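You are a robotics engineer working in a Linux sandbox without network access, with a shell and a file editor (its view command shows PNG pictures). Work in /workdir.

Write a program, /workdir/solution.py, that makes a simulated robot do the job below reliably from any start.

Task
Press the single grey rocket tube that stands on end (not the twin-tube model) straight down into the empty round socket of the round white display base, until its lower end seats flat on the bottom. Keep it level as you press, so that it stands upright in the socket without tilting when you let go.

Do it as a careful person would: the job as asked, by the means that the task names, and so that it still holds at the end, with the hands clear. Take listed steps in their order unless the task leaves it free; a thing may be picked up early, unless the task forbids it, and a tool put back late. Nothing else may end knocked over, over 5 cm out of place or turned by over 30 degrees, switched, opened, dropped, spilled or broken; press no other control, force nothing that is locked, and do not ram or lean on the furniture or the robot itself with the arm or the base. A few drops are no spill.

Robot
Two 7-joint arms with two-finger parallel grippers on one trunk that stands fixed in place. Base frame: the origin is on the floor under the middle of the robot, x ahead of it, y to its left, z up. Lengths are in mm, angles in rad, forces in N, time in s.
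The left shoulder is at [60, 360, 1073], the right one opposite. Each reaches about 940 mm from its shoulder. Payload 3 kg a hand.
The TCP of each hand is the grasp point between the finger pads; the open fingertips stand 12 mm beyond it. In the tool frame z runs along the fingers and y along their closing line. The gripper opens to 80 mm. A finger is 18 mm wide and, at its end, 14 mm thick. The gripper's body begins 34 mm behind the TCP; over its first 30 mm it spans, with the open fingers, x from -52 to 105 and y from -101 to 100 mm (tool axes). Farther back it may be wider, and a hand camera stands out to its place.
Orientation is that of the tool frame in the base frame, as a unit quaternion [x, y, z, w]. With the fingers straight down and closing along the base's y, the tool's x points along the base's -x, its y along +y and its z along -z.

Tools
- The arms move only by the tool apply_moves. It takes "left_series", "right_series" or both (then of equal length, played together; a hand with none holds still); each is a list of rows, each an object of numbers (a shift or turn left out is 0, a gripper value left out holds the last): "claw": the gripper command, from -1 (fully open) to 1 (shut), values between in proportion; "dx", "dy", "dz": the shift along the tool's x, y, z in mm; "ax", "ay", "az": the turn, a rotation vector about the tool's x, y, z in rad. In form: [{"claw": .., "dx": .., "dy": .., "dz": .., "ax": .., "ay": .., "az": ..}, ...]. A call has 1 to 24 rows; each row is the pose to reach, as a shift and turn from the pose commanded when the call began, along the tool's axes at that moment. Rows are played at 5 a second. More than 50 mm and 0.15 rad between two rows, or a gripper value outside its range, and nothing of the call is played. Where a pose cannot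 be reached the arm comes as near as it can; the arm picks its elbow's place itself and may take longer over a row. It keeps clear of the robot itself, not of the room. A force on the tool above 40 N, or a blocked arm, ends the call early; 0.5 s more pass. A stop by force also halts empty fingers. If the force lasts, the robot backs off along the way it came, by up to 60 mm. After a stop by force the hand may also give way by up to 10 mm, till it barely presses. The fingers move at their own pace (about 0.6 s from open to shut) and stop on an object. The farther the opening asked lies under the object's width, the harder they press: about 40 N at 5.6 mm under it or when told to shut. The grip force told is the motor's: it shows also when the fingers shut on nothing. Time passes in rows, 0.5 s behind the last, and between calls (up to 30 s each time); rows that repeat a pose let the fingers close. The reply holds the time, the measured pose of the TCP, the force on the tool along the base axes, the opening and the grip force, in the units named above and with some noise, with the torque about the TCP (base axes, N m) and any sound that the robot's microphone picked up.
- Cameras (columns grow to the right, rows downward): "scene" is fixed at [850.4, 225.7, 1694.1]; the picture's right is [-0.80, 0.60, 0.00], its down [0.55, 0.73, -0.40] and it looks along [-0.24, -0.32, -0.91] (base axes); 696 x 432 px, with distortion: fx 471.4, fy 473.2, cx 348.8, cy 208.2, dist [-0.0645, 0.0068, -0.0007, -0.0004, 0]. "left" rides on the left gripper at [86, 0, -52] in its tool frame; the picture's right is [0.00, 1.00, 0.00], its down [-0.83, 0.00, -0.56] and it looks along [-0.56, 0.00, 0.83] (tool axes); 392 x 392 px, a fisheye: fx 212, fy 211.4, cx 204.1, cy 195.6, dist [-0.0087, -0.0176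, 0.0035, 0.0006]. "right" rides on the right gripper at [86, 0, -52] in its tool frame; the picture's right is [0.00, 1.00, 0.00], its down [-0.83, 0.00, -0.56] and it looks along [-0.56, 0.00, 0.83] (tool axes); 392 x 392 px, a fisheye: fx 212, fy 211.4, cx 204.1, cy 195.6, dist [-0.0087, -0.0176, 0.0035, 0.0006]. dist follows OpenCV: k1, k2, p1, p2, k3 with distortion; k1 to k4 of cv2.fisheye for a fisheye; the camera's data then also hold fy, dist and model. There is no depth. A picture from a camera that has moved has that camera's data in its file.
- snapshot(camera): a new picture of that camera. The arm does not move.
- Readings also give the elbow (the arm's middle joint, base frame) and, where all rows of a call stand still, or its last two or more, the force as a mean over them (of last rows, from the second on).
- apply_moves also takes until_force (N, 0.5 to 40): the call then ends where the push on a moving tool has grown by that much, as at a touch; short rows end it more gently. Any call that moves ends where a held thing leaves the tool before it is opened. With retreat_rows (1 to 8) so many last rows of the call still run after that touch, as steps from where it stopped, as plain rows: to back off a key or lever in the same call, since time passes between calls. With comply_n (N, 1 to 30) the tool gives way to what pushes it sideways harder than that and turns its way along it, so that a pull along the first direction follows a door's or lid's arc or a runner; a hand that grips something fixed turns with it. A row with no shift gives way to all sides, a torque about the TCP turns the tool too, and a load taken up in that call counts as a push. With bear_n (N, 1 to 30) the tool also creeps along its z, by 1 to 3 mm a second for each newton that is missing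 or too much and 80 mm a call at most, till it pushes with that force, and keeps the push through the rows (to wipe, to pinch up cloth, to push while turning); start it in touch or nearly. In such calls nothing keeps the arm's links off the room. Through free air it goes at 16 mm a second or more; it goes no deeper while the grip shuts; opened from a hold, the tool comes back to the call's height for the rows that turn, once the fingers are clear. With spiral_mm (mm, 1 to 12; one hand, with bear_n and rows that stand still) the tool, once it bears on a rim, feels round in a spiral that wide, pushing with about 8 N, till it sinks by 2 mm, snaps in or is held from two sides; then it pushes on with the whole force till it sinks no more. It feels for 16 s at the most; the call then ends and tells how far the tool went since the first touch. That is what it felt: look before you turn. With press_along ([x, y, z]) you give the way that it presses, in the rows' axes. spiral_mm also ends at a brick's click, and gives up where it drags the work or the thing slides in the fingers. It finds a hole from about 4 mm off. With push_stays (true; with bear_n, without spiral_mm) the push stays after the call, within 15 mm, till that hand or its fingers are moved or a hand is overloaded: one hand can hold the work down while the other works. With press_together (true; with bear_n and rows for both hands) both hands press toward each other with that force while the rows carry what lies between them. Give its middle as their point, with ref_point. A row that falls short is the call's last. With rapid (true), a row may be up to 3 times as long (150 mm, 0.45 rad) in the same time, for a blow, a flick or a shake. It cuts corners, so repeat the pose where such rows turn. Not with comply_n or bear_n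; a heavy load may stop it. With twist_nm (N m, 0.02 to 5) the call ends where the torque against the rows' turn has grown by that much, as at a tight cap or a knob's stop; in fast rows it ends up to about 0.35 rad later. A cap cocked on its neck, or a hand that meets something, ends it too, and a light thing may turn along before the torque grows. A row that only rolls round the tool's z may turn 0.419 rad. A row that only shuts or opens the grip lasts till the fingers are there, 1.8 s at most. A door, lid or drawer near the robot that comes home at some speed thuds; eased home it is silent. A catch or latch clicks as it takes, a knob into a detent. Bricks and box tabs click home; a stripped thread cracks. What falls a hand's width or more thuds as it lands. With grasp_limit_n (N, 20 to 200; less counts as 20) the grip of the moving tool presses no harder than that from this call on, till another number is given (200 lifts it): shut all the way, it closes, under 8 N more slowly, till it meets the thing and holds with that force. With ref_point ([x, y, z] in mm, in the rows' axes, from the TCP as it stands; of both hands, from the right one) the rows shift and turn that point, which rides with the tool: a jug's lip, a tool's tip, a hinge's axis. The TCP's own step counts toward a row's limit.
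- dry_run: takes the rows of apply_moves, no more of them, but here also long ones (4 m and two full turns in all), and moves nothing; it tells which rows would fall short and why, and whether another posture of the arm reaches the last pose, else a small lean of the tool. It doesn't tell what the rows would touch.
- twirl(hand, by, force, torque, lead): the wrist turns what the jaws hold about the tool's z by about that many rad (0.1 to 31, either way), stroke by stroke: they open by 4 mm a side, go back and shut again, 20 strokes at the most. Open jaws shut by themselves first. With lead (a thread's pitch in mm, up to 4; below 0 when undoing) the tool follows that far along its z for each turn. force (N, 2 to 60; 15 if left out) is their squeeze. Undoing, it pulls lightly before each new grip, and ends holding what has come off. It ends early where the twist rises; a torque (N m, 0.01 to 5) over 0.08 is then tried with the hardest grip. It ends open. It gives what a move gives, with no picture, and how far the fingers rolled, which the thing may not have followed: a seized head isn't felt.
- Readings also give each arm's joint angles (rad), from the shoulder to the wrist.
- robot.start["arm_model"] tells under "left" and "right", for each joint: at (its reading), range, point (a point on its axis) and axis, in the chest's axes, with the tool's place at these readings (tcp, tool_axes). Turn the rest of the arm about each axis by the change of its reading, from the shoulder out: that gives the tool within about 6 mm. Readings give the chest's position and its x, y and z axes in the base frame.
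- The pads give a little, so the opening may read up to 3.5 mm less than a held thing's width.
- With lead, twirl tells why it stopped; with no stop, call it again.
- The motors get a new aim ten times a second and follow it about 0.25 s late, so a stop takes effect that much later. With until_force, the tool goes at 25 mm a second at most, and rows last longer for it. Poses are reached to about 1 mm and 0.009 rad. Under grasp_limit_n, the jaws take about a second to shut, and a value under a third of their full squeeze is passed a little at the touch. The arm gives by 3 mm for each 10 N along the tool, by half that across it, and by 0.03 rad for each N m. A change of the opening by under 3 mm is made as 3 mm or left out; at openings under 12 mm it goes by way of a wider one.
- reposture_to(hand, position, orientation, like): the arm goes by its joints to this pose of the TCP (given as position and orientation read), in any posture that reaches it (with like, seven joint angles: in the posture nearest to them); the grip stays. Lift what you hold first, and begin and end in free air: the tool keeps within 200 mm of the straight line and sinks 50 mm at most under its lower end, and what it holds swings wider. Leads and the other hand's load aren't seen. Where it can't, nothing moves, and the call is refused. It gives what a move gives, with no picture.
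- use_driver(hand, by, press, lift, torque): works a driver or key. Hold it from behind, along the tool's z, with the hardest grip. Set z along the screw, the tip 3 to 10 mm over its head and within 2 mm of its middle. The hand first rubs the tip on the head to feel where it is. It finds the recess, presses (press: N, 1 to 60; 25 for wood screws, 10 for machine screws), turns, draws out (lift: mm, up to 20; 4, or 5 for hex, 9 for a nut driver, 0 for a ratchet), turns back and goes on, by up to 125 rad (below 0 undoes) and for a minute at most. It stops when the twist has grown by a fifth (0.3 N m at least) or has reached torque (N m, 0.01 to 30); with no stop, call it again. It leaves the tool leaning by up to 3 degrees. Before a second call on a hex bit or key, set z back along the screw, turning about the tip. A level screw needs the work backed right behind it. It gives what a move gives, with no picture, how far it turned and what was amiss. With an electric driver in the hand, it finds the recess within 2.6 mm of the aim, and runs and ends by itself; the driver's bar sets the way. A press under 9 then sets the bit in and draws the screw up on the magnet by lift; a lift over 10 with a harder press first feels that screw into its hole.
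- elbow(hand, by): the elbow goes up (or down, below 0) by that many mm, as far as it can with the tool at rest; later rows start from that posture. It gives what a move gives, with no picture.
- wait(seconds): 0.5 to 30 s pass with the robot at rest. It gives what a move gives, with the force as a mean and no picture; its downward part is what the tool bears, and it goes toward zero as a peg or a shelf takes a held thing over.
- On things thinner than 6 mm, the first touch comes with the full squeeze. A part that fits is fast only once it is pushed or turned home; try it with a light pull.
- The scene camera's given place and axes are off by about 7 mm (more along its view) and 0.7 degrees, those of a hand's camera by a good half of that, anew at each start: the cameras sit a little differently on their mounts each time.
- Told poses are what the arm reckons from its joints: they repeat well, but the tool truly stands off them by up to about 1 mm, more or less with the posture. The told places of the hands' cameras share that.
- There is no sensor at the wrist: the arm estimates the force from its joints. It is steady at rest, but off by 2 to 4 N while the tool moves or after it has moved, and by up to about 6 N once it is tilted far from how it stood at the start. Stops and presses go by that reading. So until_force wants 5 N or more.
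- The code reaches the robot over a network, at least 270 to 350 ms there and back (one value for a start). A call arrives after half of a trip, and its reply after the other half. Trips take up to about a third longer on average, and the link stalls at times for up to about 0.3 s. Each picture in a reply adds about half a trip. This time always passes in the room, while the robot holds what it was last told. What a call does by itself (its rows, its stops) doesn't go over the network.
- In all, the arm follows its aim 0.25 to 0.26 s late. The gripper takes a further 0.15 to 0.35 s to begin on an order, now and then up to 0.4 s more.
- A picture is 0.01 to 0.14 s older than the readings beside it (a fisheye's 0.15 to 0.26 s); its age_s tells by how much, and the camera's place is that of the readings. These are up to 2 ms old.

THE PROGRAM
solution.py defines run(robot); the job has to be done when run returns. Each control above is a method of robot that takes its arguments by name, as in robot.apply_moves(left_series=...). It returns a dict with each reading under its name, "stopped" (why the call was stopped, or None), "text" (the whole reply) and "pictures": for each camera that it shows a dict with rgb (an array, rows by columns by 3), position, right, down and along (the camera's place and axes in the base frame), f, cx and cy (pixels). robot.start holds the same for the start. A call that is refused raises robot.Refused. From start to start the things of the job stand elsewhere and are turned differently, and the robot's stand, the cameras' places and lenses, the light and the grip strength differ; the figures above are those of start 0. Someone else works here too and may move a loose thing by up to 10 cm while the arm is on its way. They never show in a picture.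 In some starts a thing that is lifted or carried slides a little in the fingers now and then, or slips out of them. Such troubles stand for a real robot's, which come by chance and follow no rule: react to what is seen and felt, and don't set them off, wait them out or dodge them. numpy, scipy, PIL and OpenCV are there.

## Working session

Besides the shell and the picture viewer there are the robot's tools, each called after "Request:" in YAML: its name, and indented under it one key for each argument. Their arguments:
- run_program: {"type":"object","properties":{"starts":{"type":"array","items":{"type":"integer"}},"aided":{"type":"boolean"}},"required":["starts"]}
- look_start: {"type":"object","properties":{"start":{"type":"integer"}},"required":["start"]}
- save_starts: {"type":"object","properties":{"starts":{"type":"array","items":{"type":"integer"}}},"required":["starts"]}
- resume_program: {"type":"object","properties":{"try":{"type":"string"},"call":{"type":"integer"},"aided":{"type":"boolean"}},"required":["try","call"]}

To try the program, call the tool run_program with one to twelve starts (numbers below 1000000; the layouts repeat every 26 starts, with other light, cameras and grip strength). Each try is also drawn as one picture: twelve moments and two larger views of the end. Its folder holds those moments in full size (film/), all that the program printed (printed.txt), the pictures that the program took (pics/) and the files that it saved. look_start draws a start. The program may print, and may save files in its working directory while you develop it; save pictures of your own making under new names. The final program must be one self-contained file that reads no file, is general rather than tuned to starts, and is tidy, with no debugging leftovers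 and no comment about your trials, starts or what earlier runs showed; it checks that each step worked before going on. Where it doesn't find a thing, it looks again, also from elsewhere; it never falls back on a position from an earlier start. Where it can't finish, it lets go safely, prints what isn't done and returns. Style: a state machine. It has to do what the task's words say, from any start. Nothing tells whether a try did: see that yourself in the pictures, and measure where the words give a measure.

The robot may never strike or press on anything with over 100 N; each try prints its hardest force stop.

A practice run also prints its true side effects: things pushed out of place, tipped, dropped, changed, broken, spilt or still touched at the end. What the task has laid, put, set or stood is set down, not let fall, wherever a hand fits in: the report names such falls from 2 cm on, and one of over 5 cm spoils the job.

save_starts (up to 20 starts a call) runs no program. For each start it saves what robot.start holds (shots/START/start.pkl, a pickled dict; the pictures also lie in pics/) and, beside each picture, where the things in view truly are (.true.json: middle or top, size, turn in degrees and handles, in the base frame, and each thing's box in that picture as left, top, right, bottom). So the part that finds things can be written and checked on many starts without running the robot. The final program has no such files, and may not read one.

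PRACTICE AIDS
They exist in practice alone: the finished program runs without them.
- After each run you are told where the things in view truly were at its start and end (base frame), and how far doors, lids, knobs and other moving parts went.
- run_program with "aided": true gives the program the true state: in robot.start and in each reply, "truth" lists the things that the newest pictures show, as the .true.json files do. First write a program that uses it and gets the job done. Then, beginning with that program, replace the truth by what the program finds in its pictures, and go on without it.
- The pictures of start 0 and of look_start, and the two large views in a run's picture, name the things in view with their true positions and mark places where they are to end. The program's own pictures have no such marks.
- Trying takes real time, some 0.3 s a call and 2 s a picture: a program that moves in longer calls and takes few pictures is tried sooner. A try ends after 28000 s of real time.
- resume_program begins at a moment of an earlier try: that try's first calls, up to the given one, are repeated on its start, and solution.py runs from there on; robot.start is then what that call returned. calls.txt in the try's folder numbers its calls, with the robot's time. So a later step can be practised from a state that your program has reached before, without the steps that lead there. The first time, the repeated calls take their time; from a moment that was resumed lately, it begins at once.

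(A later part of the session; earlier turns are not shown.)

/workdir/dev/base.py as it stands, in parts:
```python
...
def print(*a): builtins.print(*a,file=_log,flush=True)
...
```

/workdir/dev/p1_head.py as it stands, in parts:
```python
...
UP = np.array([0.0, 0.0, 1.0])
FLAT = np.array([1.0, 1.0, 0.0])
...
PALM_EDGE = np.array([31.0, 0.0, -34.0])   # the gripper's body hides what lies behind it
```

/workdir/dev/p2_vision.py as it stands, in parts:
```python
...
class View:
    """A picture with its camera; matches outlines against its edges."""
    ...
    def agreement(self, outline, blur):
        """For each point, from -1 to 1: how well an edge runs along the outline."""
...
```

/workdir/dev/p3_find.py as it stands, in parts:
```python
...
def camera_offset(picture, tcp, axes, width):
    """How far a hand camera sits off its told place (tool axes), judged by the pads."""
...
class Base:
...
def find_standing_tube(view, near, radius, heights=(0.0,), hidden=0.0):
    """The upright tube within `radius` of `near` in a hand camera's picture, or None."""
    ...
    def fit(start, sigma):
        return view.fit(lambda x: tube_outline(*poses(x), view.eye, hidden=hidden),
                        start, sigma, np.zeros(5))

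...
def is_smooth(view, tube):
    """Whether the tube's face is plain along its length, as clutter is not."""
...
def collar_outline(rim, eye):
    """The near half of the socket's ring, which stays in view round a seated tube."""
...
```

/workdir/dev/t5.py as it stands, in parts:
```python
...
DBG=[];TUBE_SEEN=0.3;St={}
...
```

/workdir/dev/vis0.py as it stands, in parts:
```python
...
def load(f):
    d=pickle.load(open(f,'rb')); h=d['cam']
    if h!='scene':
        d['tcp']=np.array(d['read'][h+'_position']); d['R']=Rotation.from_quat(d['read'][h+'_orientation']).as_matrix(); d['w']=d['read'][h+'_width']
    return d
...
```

```bash
cd /workdir; cat dev/p3_find.py; cat dev/base.py; cat dev/e4.py
```

```text
# ---------------------------------------------------------------- finding things


def camera_offset(picture, tcp, axes, width):
    """How far a hand camera sits off its told place (tool axes), judged by the pads."""
    view = View(picture)

    def pads(offset):
        return pad_outline(tcp - offset @ axes.T, axes, width)

    offsets = grid(*[span(14, 1.5)] * 3)
    best = offsets[np.argmax(in_chunks(lambda o: view.agreement(pads(o), 1.2).mean(-1), offsets))]
    offset, support = view.fit(pads, best, [4, 4, 4], np.zeros(3), (3, 2, 2))
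    return offset, support.get("pad", 0.0)


@dataclass
class Tube:
    foot: np.ndarray
    axis: np.ndarray

    @property
    def top(self):
        return self.foot + TUBE_LENGTH * self.axis

    @property
    def lean(self):
        return math.acos(min(1.0, self.axis[2]))


@dataclass
class Base:
    rim: np.ndarray    # middle of the socket's mouth
    disc: np.ndarray   # middle of the disc's underside


def tube_score(view, feet, axes, blur, hidden=0.0):
    """How well tubes at these poses match the picture; both sides have to show."""
    outline = tube_outline(feet, axes, view.eye, 12, hidden)
    agreement = view.agreement(outline, blur)
    part = {name: agreement[:, outline.part == name].mean(1) for name in np.unique(outline.part)}
    return (0.4 * np.minimum(part["side_a"], part["side_b"]) + 0.3 * part.get("foot", 0.0)
            + 0.15 * (part["shoulder"] + part["top"]))


def tube_quality(support):
    """From 0 to 1: how fully a fitted tube lies on edges."""
    sides = [support.get(name, 0.0) for name in ("side_a", "side_b")]
    ends = [support[name] for name in ("foot", "shoulder", "top") if name in support] or [0.0]
    return float(min(sides) + np.mean(sides) + 2 * np.mean(ends)) / 4


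def best_tube_fit(fits):
    x, support = max(fits, key=lambda fit: tube_quality(fit[1]))
    DBG.append((tube_quality(support),support))
    return x if tube_quality(support) > TUBE_SEEN else None


def places_around(view, centre, radius, heights):
    """Places about two pixels apart round `centre`, at these heights above it."""
    step = np.linalg.norm(centre - view.eye) / 100
    return centre + grid(span(radius, step), span(radius, step), heights)


def find_standing_tube(view, near, radius, heights=(0.0,), hidden=0.0):
    """The upright tube within `radius` of `near` in a hand camera's picture, or None."""
    feet = places_around(view, near, radius, heights)
    scores = in_chunks(lambda f: tube_score(view, f, UP, 1.5, hidden), feet)
    foot = best_tube_fit(
        view.fit(lambda f: tube_outline(f, UP, view.eye, hidden=hidden), start, [8, 8, 2])
        for start in peaks(feet, scores, 6, 12))
    return None if foot is None else Tube(foot, UP)


def track_tube(view, last, outward, hidden=0.0):
    """The held tube, which may have slid or swung since it was at `last`, or None."""
    across = unit(np.cross(last.axis, outward))
    moves = np.array([np.cross(across, last.axis), across, last.axis])

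    def poses(x):
        """x: shift of the gripped end (out, across, up), and of the foot against it."""
        axis = unit(last.axis - x[..., 3:] @ moves[:2] / TUBE_LENGTH)
        return last.top + x[..., :3] @ moves - TUBE_LENGTH * axis, axis

    def fit(start, sigma):
        return view.fit(lambda x: tube_outline(*poses(x), view.eye, hidden=hidden),
                        start, sigma, np.zeros(5))

    x, support = fit(np.zeros(5), [0.3, 1, 3, 3, 3])
    DBG.append((min(v for k,v in support.items() if k!='top'),support))
    if any(share < 0.45 for name, share in support.items() if name != "top"):
        rows = grid(span(6, 3), span(2, 2), np.arange(-32, 13, 2), span(24, 4), span(24, 2))
        scores = in_chunks(lambda r: tube_score(view, *poses(r), 2.0, hidden), rows)
        x = best_tube_fit([(x, support)] + [fit(start, [2, 2, 30, 15, 15])
                                            for start in peaks(rows, scores, 5, 16)])
    return None if x is None else Tube(*poses(x))


def find_rim(view, near, radius):
    """The socket's mouth within `radius` of `near` in a hand camera's picture, or None."""
    rims = places_around(view, near, radius, [0.0])
    scores = in_chunks(lambda r: view.agreement(rim_outline(r, 20), 1.0).mean(-1), rims)
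    fits = [view.fit(rim_outline, rim, [8, 8, 1], reaches=(3, 2, 2))
            for rim in peaks(rims, scores, 8, 3)]
    rim, support = max(fits, key=lambda fit: sum(fit[1].values()))
    DBG.append((support.get('inner',0),support))
    return rim if support.get("inner", 0) > 0.75 and support.get("outer", 0) > 0.15 else None


def find_disc(views, rim):
    """The middle of the disc that carries this socket."""
    turns = np.linspace(0, 2 * math.pi, 90, endpoint=False)
    discs = rim - RIM_HEIGHT * UP + SOCKET_OFFSET * np.c_[np.cos(turns), np.sin(turns), 0 * turns]
    return discs[np.argmax(sum(v.agreement(disc_outline(discs), 1.2).mean(-1) for v in views))]


def is_smooth(view, tube):
    """Whether the tube's face is plain along its length, as clutter is not."""
    near, side, _ = facing(tube.foot, tube.axis, view.eye)
    turns = np.linspace(-0.7, 0.7, 7)[:, None, None]
    points = (tube.foot + (25 + 85 * shares(18)) * tube.axis
              + TUBE_R * (np.cos(turns) * near + np.sin(turns) * side))
    grey = ndimage.map_coordinates(view.grey, view.project(points).T[::-1], order=1, mode="nearest")
    return np.percentile(np.abs(np.diff(np.log(grey.mean(1) + 15))), 90), np.percentile(np.abs(np.diff(np.log(grey + 15),axis=0)), 90)


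def collar_outline(rim, eye):
    """The near half of the socket's ring, which stays in view round a seated tube."""
    rim = rim[..., None, :]
    near, side, _ = facing(rim, UP, eye)
    return Outline.join([arc("inner", rim, near, side, RIM_INNER_R, 1.4, 32, -1),
                         arc("outer", rim, near, side, RIM_OUTER_R, 1.4, 32, 1),
                         arc("root", rim - SOCKET_DEPTH * UP, near, side, RIM_OUTER_R, 1.2, 32)])

import math, pickle
import numpy as np
from scipy.spatial.transform import Rotation as Rot
SH={'left':np.array([60.,360,1073]),'right':np.array([60.,-360,1073])}
def frame(yaw,tilt):
    return (Rot.from_euler('z',yaw)*Rot.from_euler('y',-tilt)).as_matrix()@np.diag([-1.,1,-1])
def az(hand,p): return math.atan2(p[1]-SH[hand][1],p[0]-SH[hand][0])
class H:
    def __init__(s,robot):
        s.r=robot; s.last=robot.start; s.truth={}; s.note(robot.start); s.n=0
    def note(s,r):
        for k,v in r.items():
            if k not in('pictures',): s.last={**s.last,k:v}
        for t in r.get('truth',[]) or []: s.truth[t['name']]=t
        return r
    def pose(s,h): return np.array(s.last[h+'_position']),Rot.from_quat(s.last[h+'_orientation']).as_matrix()
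    def rows(s,h,p,R,step=45,claw=None,hold=0,n=None):
        p0,R0=s.pose(h); d=R0.T@(np.array(p)-p0); w=Rot.from_matrix(R0.T@R).as_rotvec()
        n=n or max(1,math.ceil(np.linalg.norm(d)/step),math.ceil(np.linalg.norm(w)/0.14))
        out=[]
        for i in list(range(1,n+1))+[n]*hold:
            f=i/n; row=dict(zip(('dx','dy','dz','ax','ay','az'),map(float,np.r_[d*f,w*f])))
            if claw is not None: row['claw']=claw
            out.append(row)
        return out
    def go(s,h,p,R=None,step=45,claw=None,hold=0,say=True,**kw):
        if R is None: R=s.pose(h)[1]
        while True:
            rows=s.rows(h,p,R,step,claw,hold)
            r=s.note(s.r.apply_moves(**{h+'_series':rows[:24]},**kw))
            if len(rows)<=24 or r['stopped']: break
        if say: s.say(h,r,p,R)
        return r
    def say(s,h,r,p=None,R=None):
        P,Q=s.pose(h)
        print('t',r['time'],h,P,'err',None if p is None else np.round(P-p,1),None if R is None else np.round(Rot.from_matrix(Q@R.T).as_rotvec(),3),'F',r[h+'_force'],'T',r[h+'_wrist_torque'],'w',r[h+'_width'],r[h+'_grip_force'],'stop',r['stopped'],[l for l in r['text'].split('\n') if not l.startswith(('left','right','time','chest'))])
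    def claw(s,h,c,**kw):
        r=s.note(s.r.apply_moves(**{h+'_series':[{'claw':c}]},**kw)); s.say(h,r); return r
    def snap(s,c,tag=None):
        r=s.note(s.r.snapshot(camera=c)); s.n+=1
        pickle.dump({'pic':r['pictures'][c],'truth':dict(s.truth),'read':{k:v for k,v in s.last.items() if k not in('pictures','arm_model')},'cam':c},open(f's{s.n:02d}_{c}_{tag}.pkl','wb'))
        return r['pictures'][c]
import builtins
_log=open('log.txt','w')
def print(*a): builtins.print(*a,file=_log,flush=True)
def wrist(hand,p,R):
    w=p-207*R[:,2]
    u=w-SH[hand]; u=u-R[:,2]*(u@R[:,2]); 
    return np.linalg.norm(w-88*u/np.linalg.norm(u)-SH[hand])
def run(robot):
    h=H(robot); tilt=math.radians(45)
    tr=lambda: h.truth['rocket core stage']
    tube=lambda: np.array(tr()['centre'])
    sock=lambda: np.array(h.truth['display base socket']['top'])
    def snap(tag,c=None):
        h.snap(c or a,tag); t=tr(); b=h.truth['display base']
        print('   ==',h.last['time'],tag,'tube',t['centre'],t['tilt'],t['foot_top_z'],'rel',np.round(tube()-h.pose(a)[0]),'w',h.last[a+'_width'],'sock',sock(),b['yaw'])
    def at(p,back,z,side=0):
        y=az(a,p); return np.array([p[0]-back*math.cos(y)-side*math.sin(y),p[1]-back*math.sin(y)+side*math.cos(y),z]),frame(y,tilt)
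    a=min(SH,key=lambda k:max(wrist(k,np.r_[p[:2],915],frame(az(k,p),tilt)) for p in(tube(),sock())))
    o='left' if a=='right' else 'right'
    h.go(o,[380,480*np.sign(SH[o][1]),1080],frame(0,0))
    def fine(): return h.last[a+'_width']>30 and (tube()-h.pose(a)[0])[2]>-44 and tr()['tilt']<3
    for attempt in range(5):
        h.go(a,*at(tube(),100,1010)); snap('A')
        h.go(a,*at(tube(),50,940),claw=-1); snap('B')
        T=tube()
        h.go(a,*at(T,0,900),step=15); snap('D')
        if np.linalg.norm(T-tube())>5: h.go(a,h.pose(a)[0]+[0,0,100]); continue
        h.claw(a,1,grasp_limit_n=20); snap('held')
        h.go(a,*at(T,0,930),step=10); snap('lift')
        if fine():
            side=70*np.sign(np.cross(sock()-SH[a],T-sock())[2])
            h.go(a,*at(sock(),20,930,side),step=20); snap('near')
        if fine():
            h.go(a,*at(sock(),0,927),step=20); snap('over')
        if fine(): break
        if h.last[a+'_width']>20:
            h.note(robot.wait(seconds=2)); snap('slid')
            if np.linalg.norm((tube()-sock())[:2])<90: h.go(a,*at(T,0,935),step=20)
            h.go(a,np.r_[h.pose(a)[0][:2],900],step=3,until_force=6); snap('down')
        h.claw(a,-1); h.go(a,h.pose(a)[0]+[0,0,100]); snap('lost'); snap('lost','scene')
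        if tr()['tilt']>20: return
    else: return
    r=h.go(a,*at(sock(),0,900),step=2,until_force=6); snap('in')
    h.claw(a,-1); snap('free')
    h.go(a,*at(sock(),60,970)); snap('done')
```

```bash
cd /workdir; cat dev/t5.py; echo ------; cat dev/t3.py; echo -----; cat dev/t1.py; echo ----; cat dev/t2.py; echo; cat dev/vis0.py; ls runs; ls runs/006_start5
```

```text
exec(open('p1_head.py').read()+open('p2_vision.py').read()+open('p3_find.py').read())
import glob
from vis0 import load
np.set_printoptions(precision=2,suppress=True,linewidth=220)
DBG=[];TUBE_SEEN=0.3;St={}
def add(k,*v): St.setdefault(k,[]).append(np.hstack(v))
for r in sorted(glob.glob('../runs/00[56]_start*')):
    off=None
    for f in sorted(glob.glob(r+'/s*.pkl')):
        d=load(f); tag=f[:-4].split('_')[-1]
        if d['cam']=='scene': continue
        if off is None: off,q=camera_offset(d['pic'],d['tcp'],d['R'],d['w'])
        v=View(d['pic'],d['R']@off,(d['tcp']+d['R']@PALM_EDGE,d['R'][:,1])); t=d['truth']['rocket core stage']; F=np.array(t['centre'])*FLAT+t['foot_top_z'][0]*UP
        if tag in('A','B','D'):
            x=find_standing_tube(v,F,30); add('true'+tag,DBG[-1][0],is_smooth(v,x),tube_score(v,x.foot[None],UP,1.0))
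            for o in([0,170,0],[0,-170,0],[170,0,0]):
                x=find_standing_tube(v,F+np.array(o)*(1 if tag=='A' else .5),130 if tag=='A' else 30)
                if x: add('false'+tag,DBG[-1][0],is_smooth(v,x),tube_score(v,x.foot[None],UP,1.0))
        if tag in('in','free','done','D','held','B'):
            neg=tag in 'D held B' or r.endswith('005_start1')
            x=find_standing_tube(v,F,6,hidden=22)
            y,s=v.fit(lambda c:collar_outline(c,v.eye),x.foot+12*UP,[2,2,1],reaches=(4,3,2))
            _,s2=v.fit(lambda f:tube_outline(f,UP,v.eye),x.foot,[.5,.5,.5],reaches=(2,2))
            o=collar_outline(y,v.eye); a=v.agreement(o,0.8)
            add(('neg ' if neg else 'pos ')+tag,s['inner'],s['outer'],s['root'],s2['foot'],flat_distance(x.foot,y),a[:32].mean(),a.mean())
for k,a in sorted(St.items()):
    a=np.array(a); print(k,len(a),'min',a.min(0),'med',np.median(a,0),'max',a.max(0))
------
exec(open('p1_head.py').read()+open('p2_vision.py').read()+open('p3_find.py').read())
import glob,time
from vis0 import load
np.set_printoptions(precision=2,suppress=True,linewidth=220)
DBG=[];TUBE_SEEN=0.45;St={}
def add(k,*v): St.setdefault(k,[]).append(np.hstack(v))
for r in sorted(glob.glob('../runs/00[56]_start*')):
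    off=None; held=None
    for f in sorted(glob.glob(r+'/s*.pkl')):
        d=load(f); tag=f[:-4].split('_')[-1]
        if d['cam']=='scene': continue
        if off is None: off,q=camera_offset(d['pic'],d['tcp'],d['R'],d['w'])
        v=View(d['pic'],d['R']@off,(d['tcp']+d['R']@PALM_EDGE,d['R'][:,1])); t=d['truth']['rocket core stage']; c=np.array(t['centre']); F=c-62.5*UP
        out=unit(d['R'][:,2]*FLAT); B=np.array([out,np.cross(UP,out),UP]); S=np.array(d['truth']['display base socket']['top'])+12*UP
        t0=time.time()
        if tag in('A','B','C','D','held','done'):
            F[2]=t['foot_top_z'][0]
            x=find_standing_tube(v,F+[5,-7,0],130 if tag=='A' else 25,hidden=22*(tag=='done'))
            add('tube '+tag,B@(x.foot-F) if x else [99]*3,DBG[-1][0],time.time()-t0)
            if tag=='A':
                for dy in(-170,170): x=find_standing_tube(v,F+[0,dy,0],130); add('notube',0,0,0,-DBG[-1][0],0)
            if tag=='held': held=Tube((x.foot-d['tcp'])@d['R'],x.axis@d['R'])
        if tag in('lift','near','over','slid','down','in'):
            n=len(DBG)
            x=track_tube(v,Tube(d['tcp']+d['R']@held.foot,d['R']@held.axis),out,22*(tag=='in')); e=B@((x.foot+x.top)/2-c) if x else [99]*3
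            if len(DBG)-n>1: print(f[-26:],np.round(e,1),x and round(math.degrees(x.lean),1),t['tilt'],round(DBG[n][0],2),round(DBG[-1][0],2),round(time.time()-t0,1))
            else: add('track '+tag,e,DBG[-1][0],math.degrees(x.lean))
            if x and tag!='slid': held=Tube((x.foot-d['tcp'])@d['R'],x.axis@d['R'])
        if tag=='near' and '006' in r:
            x=find_rim(v,S+[9,9,0],130); add('rim',B@(x-S) if x is not None else [99]*3,DBG[-1][0],DBG[-1][1]['outer'])
            add('diff',B@(x-S)-e,0,0)
            if x is not None: add('disc',find_disc([v],x)-d['truth']['display base']['centre'],0,0)
            x=find_rim(v,S+out*170,130); add('norim',0,0,0,-DBG[-1][0],0)
for k,a in St.items():
    a=np.array(a); print(k,len(a),'mean',a[:,:3].mean(0),'sd',a[:,:3].std(0),'max',np.abs(a[:,:3]).max(0),'q',np.sort(a[:,3])[:3],np.percentile(a[:,4],[0,50,100]))
-----
exec(open('p1_head.py').read()+open('p2_vision.py').read()+open('p3_find.py').read())
import pickle,json,time,sys
out,C,sh=pickle.load(open('maps.pkl','rb'))
def maps(v):
    def f(c):
        o=tube_outline(c,UP,v.eye,12); a=v.agreement(o,1.0)
        return np.stack([a[:,o.part==k].mean(1) for k in('side_a','side_b','shoulder','foot')],1)
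    tub=in_chunks(f,C).reshape(sh+(4,)).astype(np.float32)
    rim=in_chunks(lambda c:v.agreement(rim_outline(c+20*UP,20),0.6).mean(-1),C).reshape(sh)
    disc=in_chunks(lambda c:v.agreement(disc_outline(c,32),1.0).mean(-1),C).reshape(sh)
    return dict(tub=tub,rim=rim,disc=disc)
for s in range(40):
    st=pickle.load(open(f'../shots/{s}/start.pkl','rb')); t0=time.time()
    for h in('left','right'):
        R=Rotation.from_quat(st[h+'_orientation']).as_matrix()
        o,q=camera_offset(st['pictures'][h],np.array(st[h+'_position']),R,st[h+'_width'])
        out[s][h]=maps(View(st['pictures'][h],R@o))
pickle.dump((out,C,sh),open('maps2.pkl','wb'))
----
import pickle,numpy as np
from scipy import ndimage
np.set_printoptions(precision=2,suppress=True,linewidth=220)
out,C,sh=pickle.load(open('maps2.pkl','rb'))
y,x=np.mgrid[-11:12,-11:12]; ann=np.abs(np.hypot(x,y)*2.5-22)<2.5
def ev(name,f,key):
    R=[]
    for s,o in out.items():
        m=f(o).ravel(); d=np.linalg.norm(C[:,:2]-o[key][:2],axis=1)
        i=np.where(d<30,m,-9).argmax(); j=np.where(d>55,m,-9).argmax(); R.append([m[i],m[j],d[i],*C[j,:2],s])
    R=np.array(R); g=R[:,0]-R[:,1]; k=np.argsort(g)[:4]
    print(name,'true',np.percentile(R[:,0],[0,10,50]),'false',np.percentile(R[:,1],[50,90,100]),'err',np.percentile(R[:,2],[50,100]),'worst',g[k],R[k,3:].astype(int).tolist())
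base=lambda m:.5*m['rim']+.5*ndimage.maximum_filter(m['disc'],footprint=ann)
tub=lambda m:.6*m['tub'][...,:2].min(-1)+.2*m['tub'][...,2:].sum(-1)
dil=lambda m,k:ndimage.maximum_filter(m,k)
for h in('left','right'):
    ev('tube '+h,lambda o:tub(o[h]),'T'); ev('base '+h,lambda o:base(o[h]),'S')
ev('base scene',lambda o:base(o['scene']),'S')
ev('base all',lambda o:dil(base(o['scene']),19)+dil(base(o['left']),5)+dil(base(o['right']),5),'S')
ev('tube hands',lambda o:dil(tub(o['left']),5)+dil(tub(o['right']),5),'T')
ev('tube all',lambda o:dil(.65*o['scene']['top']+.35*o['scene']['tub'],19)+dil(tub(o['left']),5)+dil(tub(o['right']),5),'T')

import math,pickle,glob,json
import cv2, numpy as np
from scipy import ndimage
from scipy.spatial.transform import Rotation
UP=np.array([0.,0,1])
def unit(v): return v/np.linalg.norm(v,axis=-1,keepdims=True)
class View:
    def __init__(s,pic,shift=0):
        s.pic=pic; s.origin=np.asarray(pic['position'],float)+shift
        s.axes=np.array([pic['right'],pic['down'],pic['along']],float)
        s.grey=cv2.GaussianBlur(pic['rgb'].astype(np.float32).mean(2),(0,0),0.6)
    def project(s,P):
        p=s.pic; c=(P-s.origin)@s.axes.T; k=p['dist']
        if p['model']=='fisheye':
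            r=np.hypot(c[...,0],c[...,1])+1e-9; t=np.arctan2(r,c[...,2]); q=t*t
            g=t*(1+q*(k[0]+q*(k[1]+q*(k[2]+q*k[3]))))/r; x,y=c[...,0]*g,c[...,1]*g
        else:
            a,b=c[...,0]/c[...,2],c[...,1]/c[...,2]; q=a*a+b*b; g=1+q*(k[0]+q*(k[1]+q*k[4]))
            x=a*g+2*k[2]*a*b+k[3]*(q+2*a*a); y=b*g+k[2]*(q+2*b*b)+2*k[3]*a*b
        return np.stack([p['f']*x+p['cx'],p['fy']*y+p['cy']],-1)
def load(f):
    d=pickle.load(open(f,'rb')); h=d['cam']
    if h!='scene':
        d['tcp']=np.array(d['read'][h+'_position']); d['R']=Rotation.from_quat(d['read'][h+'_orientation']).as_matrix(); d['w']=d['read'][h+'_width']
    return d
def circle(c,r,n=72):
    a=np.linspace(0,2*np.pi,n,endpoint=False); return np.array(c)+r*np.c_[np.cos(a),np.sin(a),0*a]
def crop(v,ctr,half,sc,curves,gam=0.8):
    c=np.round(v.project(np.array(ctr,float))).astype(int); im=cv2.copyMakeBorder(v.pic['rgb'][:,:,::-1],200,200,200,200,0)
    im=im[c[1]+200-half:c[1]+200+half,c[0]+200-half:c[0]+200+half]
    im=cv2.resize((255*(im/255.)**gam).astype(np.uint8),None,fx=sc,fy=sc,interpolation=cv2.INTER_CUBIC)
    for P,col in curves:
        for q in (v.project(P)-c+half+0.5)*sc-0.5: cv2.circle(im,(int(round(q[0]*16)),int(round(q[1]*16))),16,col,-1,cv2.LINE_AA,4)
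    return im
003_start4
004_start4
005_start0
005_start1
005_start2
005_start3
006_start1
006_start10
006_start11
006_start12
006_start13
006_start14
006_start15
006_start5
006_start6
006_start7
006_start8
006_start9
calls.txt
film
film.png
log.txt
pics
printed.txt
s01_right_A.pkl
s02_right_B.pkl
s03_right_D.pkl
s04_right_held.pkl
s05_right_lift.pkl
s06_right_near.pkl
s07_right_over.pkl
s08_right_in.pkl
s09_right_free.pkl
s10_right_done.pkl
solution.py
```

View /workdir/start0/pics/000_scene.png

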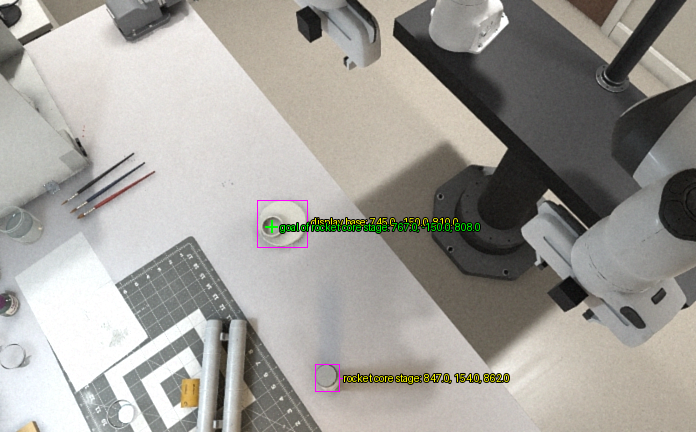

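```bash
cd /workdir/dev; python - <<'E'
s=open('t5.py').read()
s=s.replace("x=find_standing_tube(v,F,6,hidden=22)\n","x=find_standing_tube(v,F,6,hidden=22)\n            if x is None: print('none',f,DBG[-1]); continue\n")
open('t5.py','w').write(s)
E
time python t5.py
```

```text
none ../runs/006_start1/s08_right_in.pkl (0.28905887296046495, {'side_a': 0.6095773140430524, 'side_b': 0.5676312232135557})
falseA 59 min [ 0.31  0.02  0.02 -0.01] med [0.42 0.2  0.32 0.19] max [0.57 0.44 0.56 0.35]
falseB 16 min [ 0.31  0.01  0.01 -0.09] med [0.36 0.01 0.02 0.11] max [0.53 0.52 0.62 0.29]
falseD 2 min [0.3  0.02 0.03 0.08] med [0.38 0.17 0.26 0.15] max [0.46 0.33 0.49 0.22]
neg B 21 min [ 0.09  0.01  0.23  0.07  1.13 -0.37 -0.12] med [ 0.15  0.07  0.5   0.91  2.52 -0.25 -0.01] max [ 0.21  0.16  0.59  0.97  4.29 -0.18  0.05]
neg D 21 min [ 0.05  0.02  0.06  0.04  0.59 -0.37 -0.07] med [ 0.12  0.05  0.25  0.86  1.41 -0.18 -0.03] max [ 0.16  0.11  0.45  0.95  2.23 -0.05  0.04]
neg done 1 min [ 0.2   0.1   0.23  0.09  2.23 -0.2   0.01] med [ 0.2   0.1   0.23  0.09  2.23 -0.2   0.01] max [ 0.2   0.1   0.23  0.09  2.23 -0.2   0.01]
neg free 1 min [ 0.19  0.11  0.14  0.48  2.09 -0.14 -0.  ] med [ 0.19  0.11  0.14  0.48  2.09 -0.14 -0.  ] max [ 0.19  0.11  0.14  0.48  2.09 -0.14 -0.  ]
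neg held 21 min [ 0.05  0.01  0.12  0.03  0.57 -0.35 -0.09] med [ 0.11  0.04  0.32  0.84  1.64 -0.18 -0.02] max [ 0.17  0.1   0.46  0.95  2.46 -0.02  0.05]
neg in 1 min [ 0.16  0.05  0.46  0.09  0.34 -0.01 -0.  ] med [ 0.16  0.05  0.46  0.09  0.34 -0.01 -0.  ] max [ 0.16  0.05  0.46  0.09  0.34 -0.01 -0.  ]
pos done 15 min [0.71 0.15 0.82 0.07 0.57 0.37 0.23] med [0.87 0.46 0.9  0.18 1.87 0.61 0.35] max [0.94 0.6  0.96 0.43 3.9  0.71 0.48]
pos free 15 min [0.48 0.06 0.25 0.01 0.28 0.41 0.07] med [0.89 0.19 0.56 0.17 0.99 0.66 0.21] max [0.98 0.48 0.89 0.3  1.69 0.78 0.47]
pos in 14 min [0.15 0.07 0.28 0.04 0.18 0.05 0.09] med [0.86 0.19 0.57 0.23 0.81 0.65 0.18] max [0.98 0.29 0.85 0.29 2.51 0.77 0.36]
trueA 21 min [0.58 0.01 0.02 0.35] med [0.71 0.02 0.03 0.5 ] max [0.82 0.03 0.04 0.62]
trueB 21 min [0.64 0.01 0.02 0.43] med [0.73 0.02 0.03 0.49] max [0.84 0.03 0.06 0.59]
trueD 21 min [0.61 0.02 0.04 0.3 ] med [0.81 0.03 0.05 0.46] max [0.89 0.04 0.07 0.51]
real	0m24.306s
user	0m23.155s
sys	0m1.259s
```

```bash
cd /workdir; cat runs/006_start5/log.txt | cut -c1-330; echo; cat runs/006_start1/log.txt | cut -c1-330 | tail -22; python - <<'E'
import pickle,numpy as np
Z=[]
for s in range(40):
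    st=pickle.load(open(f'shots/{s}/start.pkl','rb'))
    Z.append(np.r_[st['chest position'],np.ravel(st['chest axes']),st['left_position'],st['right_position']])
np.set_printoptions(precision=3,suppress=True,linewidth=200)
Z=np.array(Z);print(Z.min(0));print(Z.max(0));print(st.keys()); print(st['arm_model']['left'])
E
```

```text
t 2.3 left [ 379.2  480.1 1079.8] err [-0.8  0.1 -0.2] [-0.006 -0.002 -0.002] F [-0.4, -0.7, -1.4] T [0.1, -0.12, 0.08] w 80.1 0.0 stop None []
t 4.7 right [ 496.8  -94.8 1009.7] err [-0.7  0.  -0.3] [-0.004  0.003 -0.003] F [0.2, -0.7, -1.1] T [0.46, -0.1, 0.02] w 80.1 0.2 stop None []
   == 4.7 A tube [583.0, -43.0, 862.0] 0 [800.0, 925.0] rel [  86.   52. -148.] w 80.1 sock [ 717. -100.  808.] -90.0
t 6.7 right [540.1 -68.  940.8] err [-0.1  0.9  0.8] [ 0.004 -0.     0.002] F [-2.8, 0.0, -1.1] T [0.38, -0.33, -0.12] w 80.1 0.1 stop None []
   == 6.7 B tube [583.0, -43.0, 862.0] 0 [800.0, 925.0] rel [ 43.  25. -79.] w 80.1 sock [ 717. -100.  808.] -90.0
t 9.1 right [584.  -44.2 899.3] err [ 1.  -1.2 -0.7] [0.005 0.    0.003] F [-1.4, 1.6, -0.9] T [0.06, -0.08, -0.1] w 80.1 0.1 stop None []
   == 9.1 D tube [583.0, -43.0, 862.0] 0 [800.0, 925.0] rel [ -1.   1. -37.] w 80.1 sock [ 717. -100.  808.] -90.0
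t 12.5 right [583.8 -44.1 899.4] err None None F [-1.5, 1.8, -1.3] T [0.06, -0.11, -0.11] w 35.7 18.0 stop None []
   == 12.5 held tube [583.0, -44.0, 863.0] 1 [800.0, 926.0] rel [ -1.   0. -36.] w 35.7 sock [ 717. -100.  808.] -90.0
t 14.8 right [582.7 -41.9 929.9] err [-0.3  1.1 -0.1] [-0.004  0.001 -0.007] F [-1.5, 0.5, -1.3] T [0.43, -0.17, -0.16] w 35.7 18.6 stop None []
   == 14.8 lift tube [582.0, -42.0, 893.0] 1 [830.0, 956.0] rel [ -1.  -0. -37.] w 35.7 sock [ 717. -100.  808.] -90.0
t 17.3 right [672.6 -42.  930.1] err [-0.   0.3  0.1] [ 0.    -0.005  0.004] F [-2.3, 0.6, 0.3] T [0.17, -0.11, -0.15] w 35.7 17.9 stop None []
   == 17.3 near tube [673.0, -42.0, 893.0] 0 [830.0, 956.0] rel [  0.   0. -37.] w 35.7 sock [ 717. -100.  808.] -90.0
t 19.5 right [ 717.2 -100.1  927.3] err [ 0.2 -0.1  0.3] [-0.001  0.002  0.002] F [-1.7, 0.8, -1.4] T [0.26, -0.09, -0.13] w 35.7 18.9 stop None []
   == 19.5 over tube [717.0, -100.0, 890.0] 1 [828.0, 953.0] rel [ -0.   0. -37.] w 35.7 sock [ 717. -100.  808.] -90.0
t 24.0 right [717.1 -99.5 907.4] err [0.1 0.5 7.4] [-0.001  0.002  0.002] F [-0.7, -0.5, -2.1] T [0.43, -0.23, 0.14] w 35.7 18.3 stop stopped in row 14 (right hand): the force on the tool changed by as much as was asked; the commanded pose now lies on the row's line, as far along as the tool got ["stopped in row 14 (right hand):
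   == 24.0 in tube [717.0, -100.0, 871.0] 1 [808.0, 933.0] rel [ -0.  -0. -36.] w 35.7 sock [ 717. -100.  808.] -90.0
t 26.8 right [ 717.2 -100.2  907.5] err None None F [-1.5, 0.0, -2.0] T [0.36, -0.26, 0.09] w 80.1 0.0 stop None []
   == 26.8 free tube [717.0, -100.0, 871.0] 0 [808.0, 933.0] rel [ -0.   0. -36.] w 80.1 sock [ 717. -100.  808.] -90.0
t 28.8 right [ 661.7 -122.4  969.6] err [ 0.5 -0.3 -0.4] [-0.    -0.001  0.002] F [-0.9, 0.1, -0.1] T [0.21, -0.19, -0.14] w 80.1 0.1 stop None []
   == 28.8 done tube [717.0, -100.0, 871.0] 0 [808.0, 933.0] rel [ 55.  22. -99.] w 80.1 sock [ 717. -100.  808.] -90.0

t 2.8 left [ 380.4  479.5 1080.3] err [ 0.4 -0.5  0.3] [0. 0. 0.] F [-1.4, -0.1, -0.9] T [0.19, -0.31, 0.03] w 80.0 0.1 stop None []
t 5.2 right [ 691.   -12.2 1010.8] err [-1.4 -0.   0.8] [-0.002  0.007  0.   ] F [-0.1, -3.3, 3.6] T [0.07, 0.24, 0.09] w 80.0 0.1 stop None []
   == 5.2 A tube [780.0, 36.0, 862.0] 0 [800.0, 925.0] rel [  89.   48. -149.] w 80.0 sock [ 717. -150.  808.] -90.0
t 7.0 right [737.5  12.6 939.5] err [ 1.3  0.7 -0.5] [-0.002 -0.003 -0.001] F [0.2, -2.1, 2.9] T [0.06, 0.28, 0.19] w 80.0 0.1 stop None []
   == 7.0 B tube [780.0, 36.0, 862.0] 0 [800.0, 925.0] rel [ 42.  23. -78.] w 80.0 sock [ 717. -150.  808.] -90.0
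t 9.3 right [780.   35.9 900. ] err [ 0.  -0.1  0. ] [-0.001 -0.004 -0.   ] F [-0.1, -2.3, 2.3] T [0.08, 0.15, 0.04] w 80.0 0.0 stop None []
   == 9.3 D tube [780.0, 36.0, 862.0] 0 [800.0, 925.0] rel [  0.   0. -38.] w 80.0 sock [ 717. -150.  808.] -90.0
t 12.5 right [779.8  35.8 900.3] err None None F [-0.4, -2.2, 3.9] T [-0.14, 0.2, 0.04] w 35.6 20.8 stop None []
   == 12.5 held tube [780.0, 36.0, 863.0] 0 [800.0, 925.0] rel [  0.   0. -37.] w 35.6 sock [ 717. -150.  808.] -90.0
t 14.5 right [780.3  36.2 929.8] err [ 0.3  0.2 -0.2] [-0.001 -0.001  0.007] F [0.4, -3.2, 3.1] T [0.05, 0.24, 0.0] w 35.6 20.5 stop None []
   == 14.5 lift tube [780.0, 36.0, 892.0] 1 [829.0, 955.0] rel [ -0.  -0. -38.] w 35.6 sock [ 717. -150.  808.] -90.0
t 17.7 right [676.  -89.  930.7] err [-0.6  0.4  0.7] [-0.001 -0.002 -0.001] F [1.1, -1.6, 2.8] T [0.17, 0.16, 0.07] w 35.6 20.4 stop None []
   == 17.7 near tube [676.0, -89.0, 893.0] 1 [830.0, 956.0] rel [  0.   0. -38.] w 35.6 sock [ 717. -150.  808.] -90.0
t 19.8 right [ 717.3 -149.7  927. ] err [0.3 0.3 0. ] [-0.002  0.004 -0.001] F [-0.2, -2.6, 3.2] T [0.13, 0.24, 0.11] w 35.6 20.4 stop None []
   == 19.8 over tube [717.0, -150.0, 890.0] 1 [827.0, 952.0] rel [ -0.  -0. -37.] w 35.6 sock [ 717. -150.  808.] -90.0
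t 23.6 right [ 716.8 -150.2  908.4] err [-0.2 -0.2  8.4] [-0.     0.002 -0.001] F [-0.5, -1.7, 4.0] T [0.0, 0.03, 0.07] w 35.6 20.2 stop stopped in row 13 (right hand): the force on the tool changed by as much as was asked; the commanded pose now lies on the row's line, as far along as the tool got ["stopped in row 13 (right han
   == 23.6 in tube [717.0, -150.0, 871.0] 1 [808.0, 933.0] rel [  0.   0. -37.] w 35.6 sock [ 717. -150.  808.] -90.0
t 25.8 right [ 716.9 -150.2  908.4] err None None F [-0.4, -1.7, 3.7] T [0.01, 0.03, 0.06] w 79.4 0.0 stop None []
   == 25.8 free tube [716.0, -151.0, 870.0] 0 [808.0, 933.0] rel [ -1.  -1. -38.] w 79.4 sock [ 717. -150.  808.] -90.0
t 27.5 right [ 659.7 -167.6  969.1] err [-0.1  0.7 -0.9] [-0.    -0.008 -0.002] F [2.0, -0.9, 3.1] T [-0.06, 0.41, -0.05] w 79.4 0.1 stop None []
   == 27.5 done tube [716.0, -151.0, 870.0] 0 [808.0, 933.0] rel [ 56.  17. -99.] w 79.4 sock [ 717. -150.  808.] -90.0
[  -0.2   -0.2 1072.8    1.    -0.     0.     0.     1.     0.     0.     0.     1.   400.7   96.8 1021.3  406.3 -378.6 1022.8]
[   0.3    0.2 1073.2    1.     0.     0.     0.     1.     0.     0.     0.     1.   663.6  415.5 1130.9  679.8  -46.3 1128.2]
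dict_keys(['stopped', 'text', 'time', 'left_position', 'left_orientation', 'left_force', 'left_wrist_torque', 'left_width', 'left_grip_force', 'left_joint angles', 'left_elbow', 'right_position', 'right_orientation', 'right_force', 'right_wrist_torque', 'right_width', 'right_grip_force', 'right_joint angles', 'right_elbow', 'chest position', 'chest axes', 'pictures', 'arm_model'])
{'at': [0.1316, -0.25918, 0.10315, 2.39424, 0.03019, 1.00461, 0.21293], 'range': [[-2.86234, 2.86234], [-1.72788, 1.72788], [-2.86234, 2.86234], [0.10472, 3.03687], [-2.86234, 2.86234], [-0.57596, 3.12414], [-3.64774, 2.07694]], 'point': [[60.0, 360.0, 0.0], [60.0, 360.0, 0.0], [-20.3, 370.6, 305.4], [57.2, 351.8, 326.5], [416.6, 270.8, 190.4], [416.6, 270.8, 190.4], [502.7, 252.1, 83.5]], 'axis': [[0.0, 0.0, -1.0], [0.1312, 0.9914, 0.0], [0.2541, -0.0336, -0.9666], [0.2293, 0.973, 0.0264], [-0.8251, 0.1799, 0.5356], [0.2135, 0.9769, 0.0009], [-0.0011, -0.0006, 1.0]], 'slides': [False, False, False, False, False, False, False], 'tcp': [502.8, 252.1, -16.5], 'tool_axes': [[-1.0, 0.0022, -0.0011], [0.0022, 1.0, 0.0006], [0.0011, 0.0006, -1.0]]}
```

```bash
cd /workdir/dev; cat > t6.py <<'E'
exec(open('p1_head.py').read()+open('p2_vision.py').read()+open('p3_find.py').read())
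import glob
from vis0 import load
np.set_printoptions(precision=2,suppress=True,linewidth=220)
DBG=[];TUBE_SEEN=0.3;St={}
ims=[]
for r in sorted(glob.glob('../runs/00[56]_start*')):
    off=None
    for f in sorted(glob.glob(r+'/s*.pkl')):
        d=load(f); tag=f[:-4].split('_')[-1]
        if d['cam']=='scene': continue
        if off is None: off,q=camera_offset(d['pic'],d['tcp'],d['R'],d['w'])
        v=View(d['pic'],d['R']@off,(d['tcp']+d['R']@PALM_EDGE,d['R'][:,1])); t=d['truth']['rocket core stage']; F=np.array(t['centre'])*FLAT+t['foot_top_z'][0]*UP
        S=np.array(d['truth']['display base socket']['top'])+12*UP
        if tag=='in':
            y,s=v.fit(lambda c:collar_outline(c,v.eye),F+12*UP,[2,2,1],reaches=(4,3,2))
            a=v.agreement(collar_outline(y,v.eye),0.8)
            print(f[-28:],y-S,{k:round(x,2) for k,x in s.items()},round(a[:32].mean(),2))
            if len(ims)<8: ims.append(d['pic']['rgb'][:,:,::-1])
        if tag=='A':
            for o in([0,170,0],[0,-170,0],[170,0,0]):
                x=find_standing_tube(v,F+np.array(o),130)
                if x and DBG[-1][0]>0.42 and is_smooth(v,x)[1]<0.15: print('   false',f[-28:],x.foot-F,round(DBG[-1][0],2),np.round(is_smooth(v,x),2),{k:round(x,2) for k,x in DBG[-1][1].items()})
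cv2.imwrite('/tmp/m.png',np.vstack([np.hstack(ims[:4]),np.hstack(ims[4:8])]))
E
python t6.py
```

```text
   false ns/005_start0/s01_left_A.pkl [ -79.28 -306.66    2.5 ] 0.49 [0.03 0.04] {'foot': 0.94, 'side_b': 0.14}
s/005_start0/s11_left_in.pkl [0.08 0.29 0.09] {'inner': 0.86, 'outer': 0.29, 'root': 0.85} 0.67
/005_start1/s11_right_in.pkl [-35.22 -10.85   0.02] {'inner': 0.16, 'outer': 0.05, 'root': 0.49} 0.01
   false s/005_start2/s01_right_A.pkl [23.23 27.06  5.05] 0.43 [0.04 0.07] {'foot': 0.03, 'shoulder': 0.23, 'side_a': 0.57, 'side_b': 0.79, 'top': 0.45}
/005_start2/s11_right_in.pkl [-1.24  0.71  0.46] {'inner': 0.95, 'outer': 0.18, 'root': 0.62} 0.76
/005_start3/s11_right_in.pkl [-0.25 -1.28 -0.22] {'inner': 0.33, 'outer': 0.03, 'root': 0.28} 0.06
/006_start1/s08_right_in.pkl [-0.24 -0.06  0.44] {'inner': 0.45, 'outer': 0.08, 'root': 0.39} 0.39
/006_start10/s08_left_in.pkl [ 0.6  -1.82 12.23] {'inner': 0.2, 'outer': 0.05, 'root': 0.57} 0.04
006_start11/s08_right_in.pkl [-0.18  0.56 -0.1 ] {'inner': 0.74, 'outer': 0.18, 'root': 0.65} 0.45
/006_start12/s26_left_in.pkl [-0.47 -0.03 -0.03] {'inner': 0.98, 'outer': 0.17, 'root': 0.86} 0.78
006_start13/s08_right_in.pkl [-0.31 -0.55  0.35] {'inner': 0.86, 'outer': 0.19, 'root': 0.51} 0.66
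006_start14/s08_right_in.pkl [-0.63 -0.56  0.31] {'inner': 0.95, 'outer': 0.12, 'root': 0.36} 0.75
   false /006_start15/s11_right_A.pkl [8.93 2.01 9.5 ] 0.5 [0.04 0.06] {'foot': 0.2, 'shoulder': 0.16, 'side_a': 0.8, 'side_b': 0.88, 'top': 0.15}
006_start15/s18_right_in.pkl [-1.64  0.46  0.09] {'inner': 0.54, 'outer': 0.15, 'root': 0.16} 0.58
   false s/006_start5/s01_right_A.pkl [-121.97  274.36   -2.42] 0.45 [0.09 0.13] {'foot': 0.18, 'shoulder': 0.15, 'side_a': 0.67, 'side_b': 0.45, 'top': 0.85}
/006_start5/s08_right_in.pkl [-0.46  0.22  0.15] {'inner': 0.66, 'outer': 0.24, 'root': 0.52} 0.41
s/006_start6/s08_left_in.pkl [-0.48  0.71 -0.  ] {'inner': 0.87, 'outer': 0.18, 'root': 0.8} 0.72
/006_start7/s08_right_in.pkl [-0.44 -0.21  0.14] {'inner': 0.91, 'outer': 0.19, 'root': 0.52} 0.71
   false s/006_start8/s01_right_A.pkl [31.87 36.74  3.25] 0.47 [0.08 0.1 ] {'foot': 0.04, 'shoulder': 0.55, 'side_a': 0.43, 'side_b': 0.83, 'top': 0.65}
   false s/006_start8/s01_right_A.pkl [33.39 38.48  2.66] 0.44 [0.09 0.12] {'foot': 0.07, 'shoulder': 0.44, 'side_a': 0.38, 'side_b': 0.83, 'top': 0.65}
/006_start8/s08_right_in.pkl [-1.01 -0.08  0.52] {'inner': 0.9, 'outer': 0.18, 'root': 0.39} 0.7
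/006_start9/s27_right_in.pkl [-0.96 -1.29 -0.15] {'inner': 0.89, 'outer': 0.2, 'root': 0.63} 0.65
```

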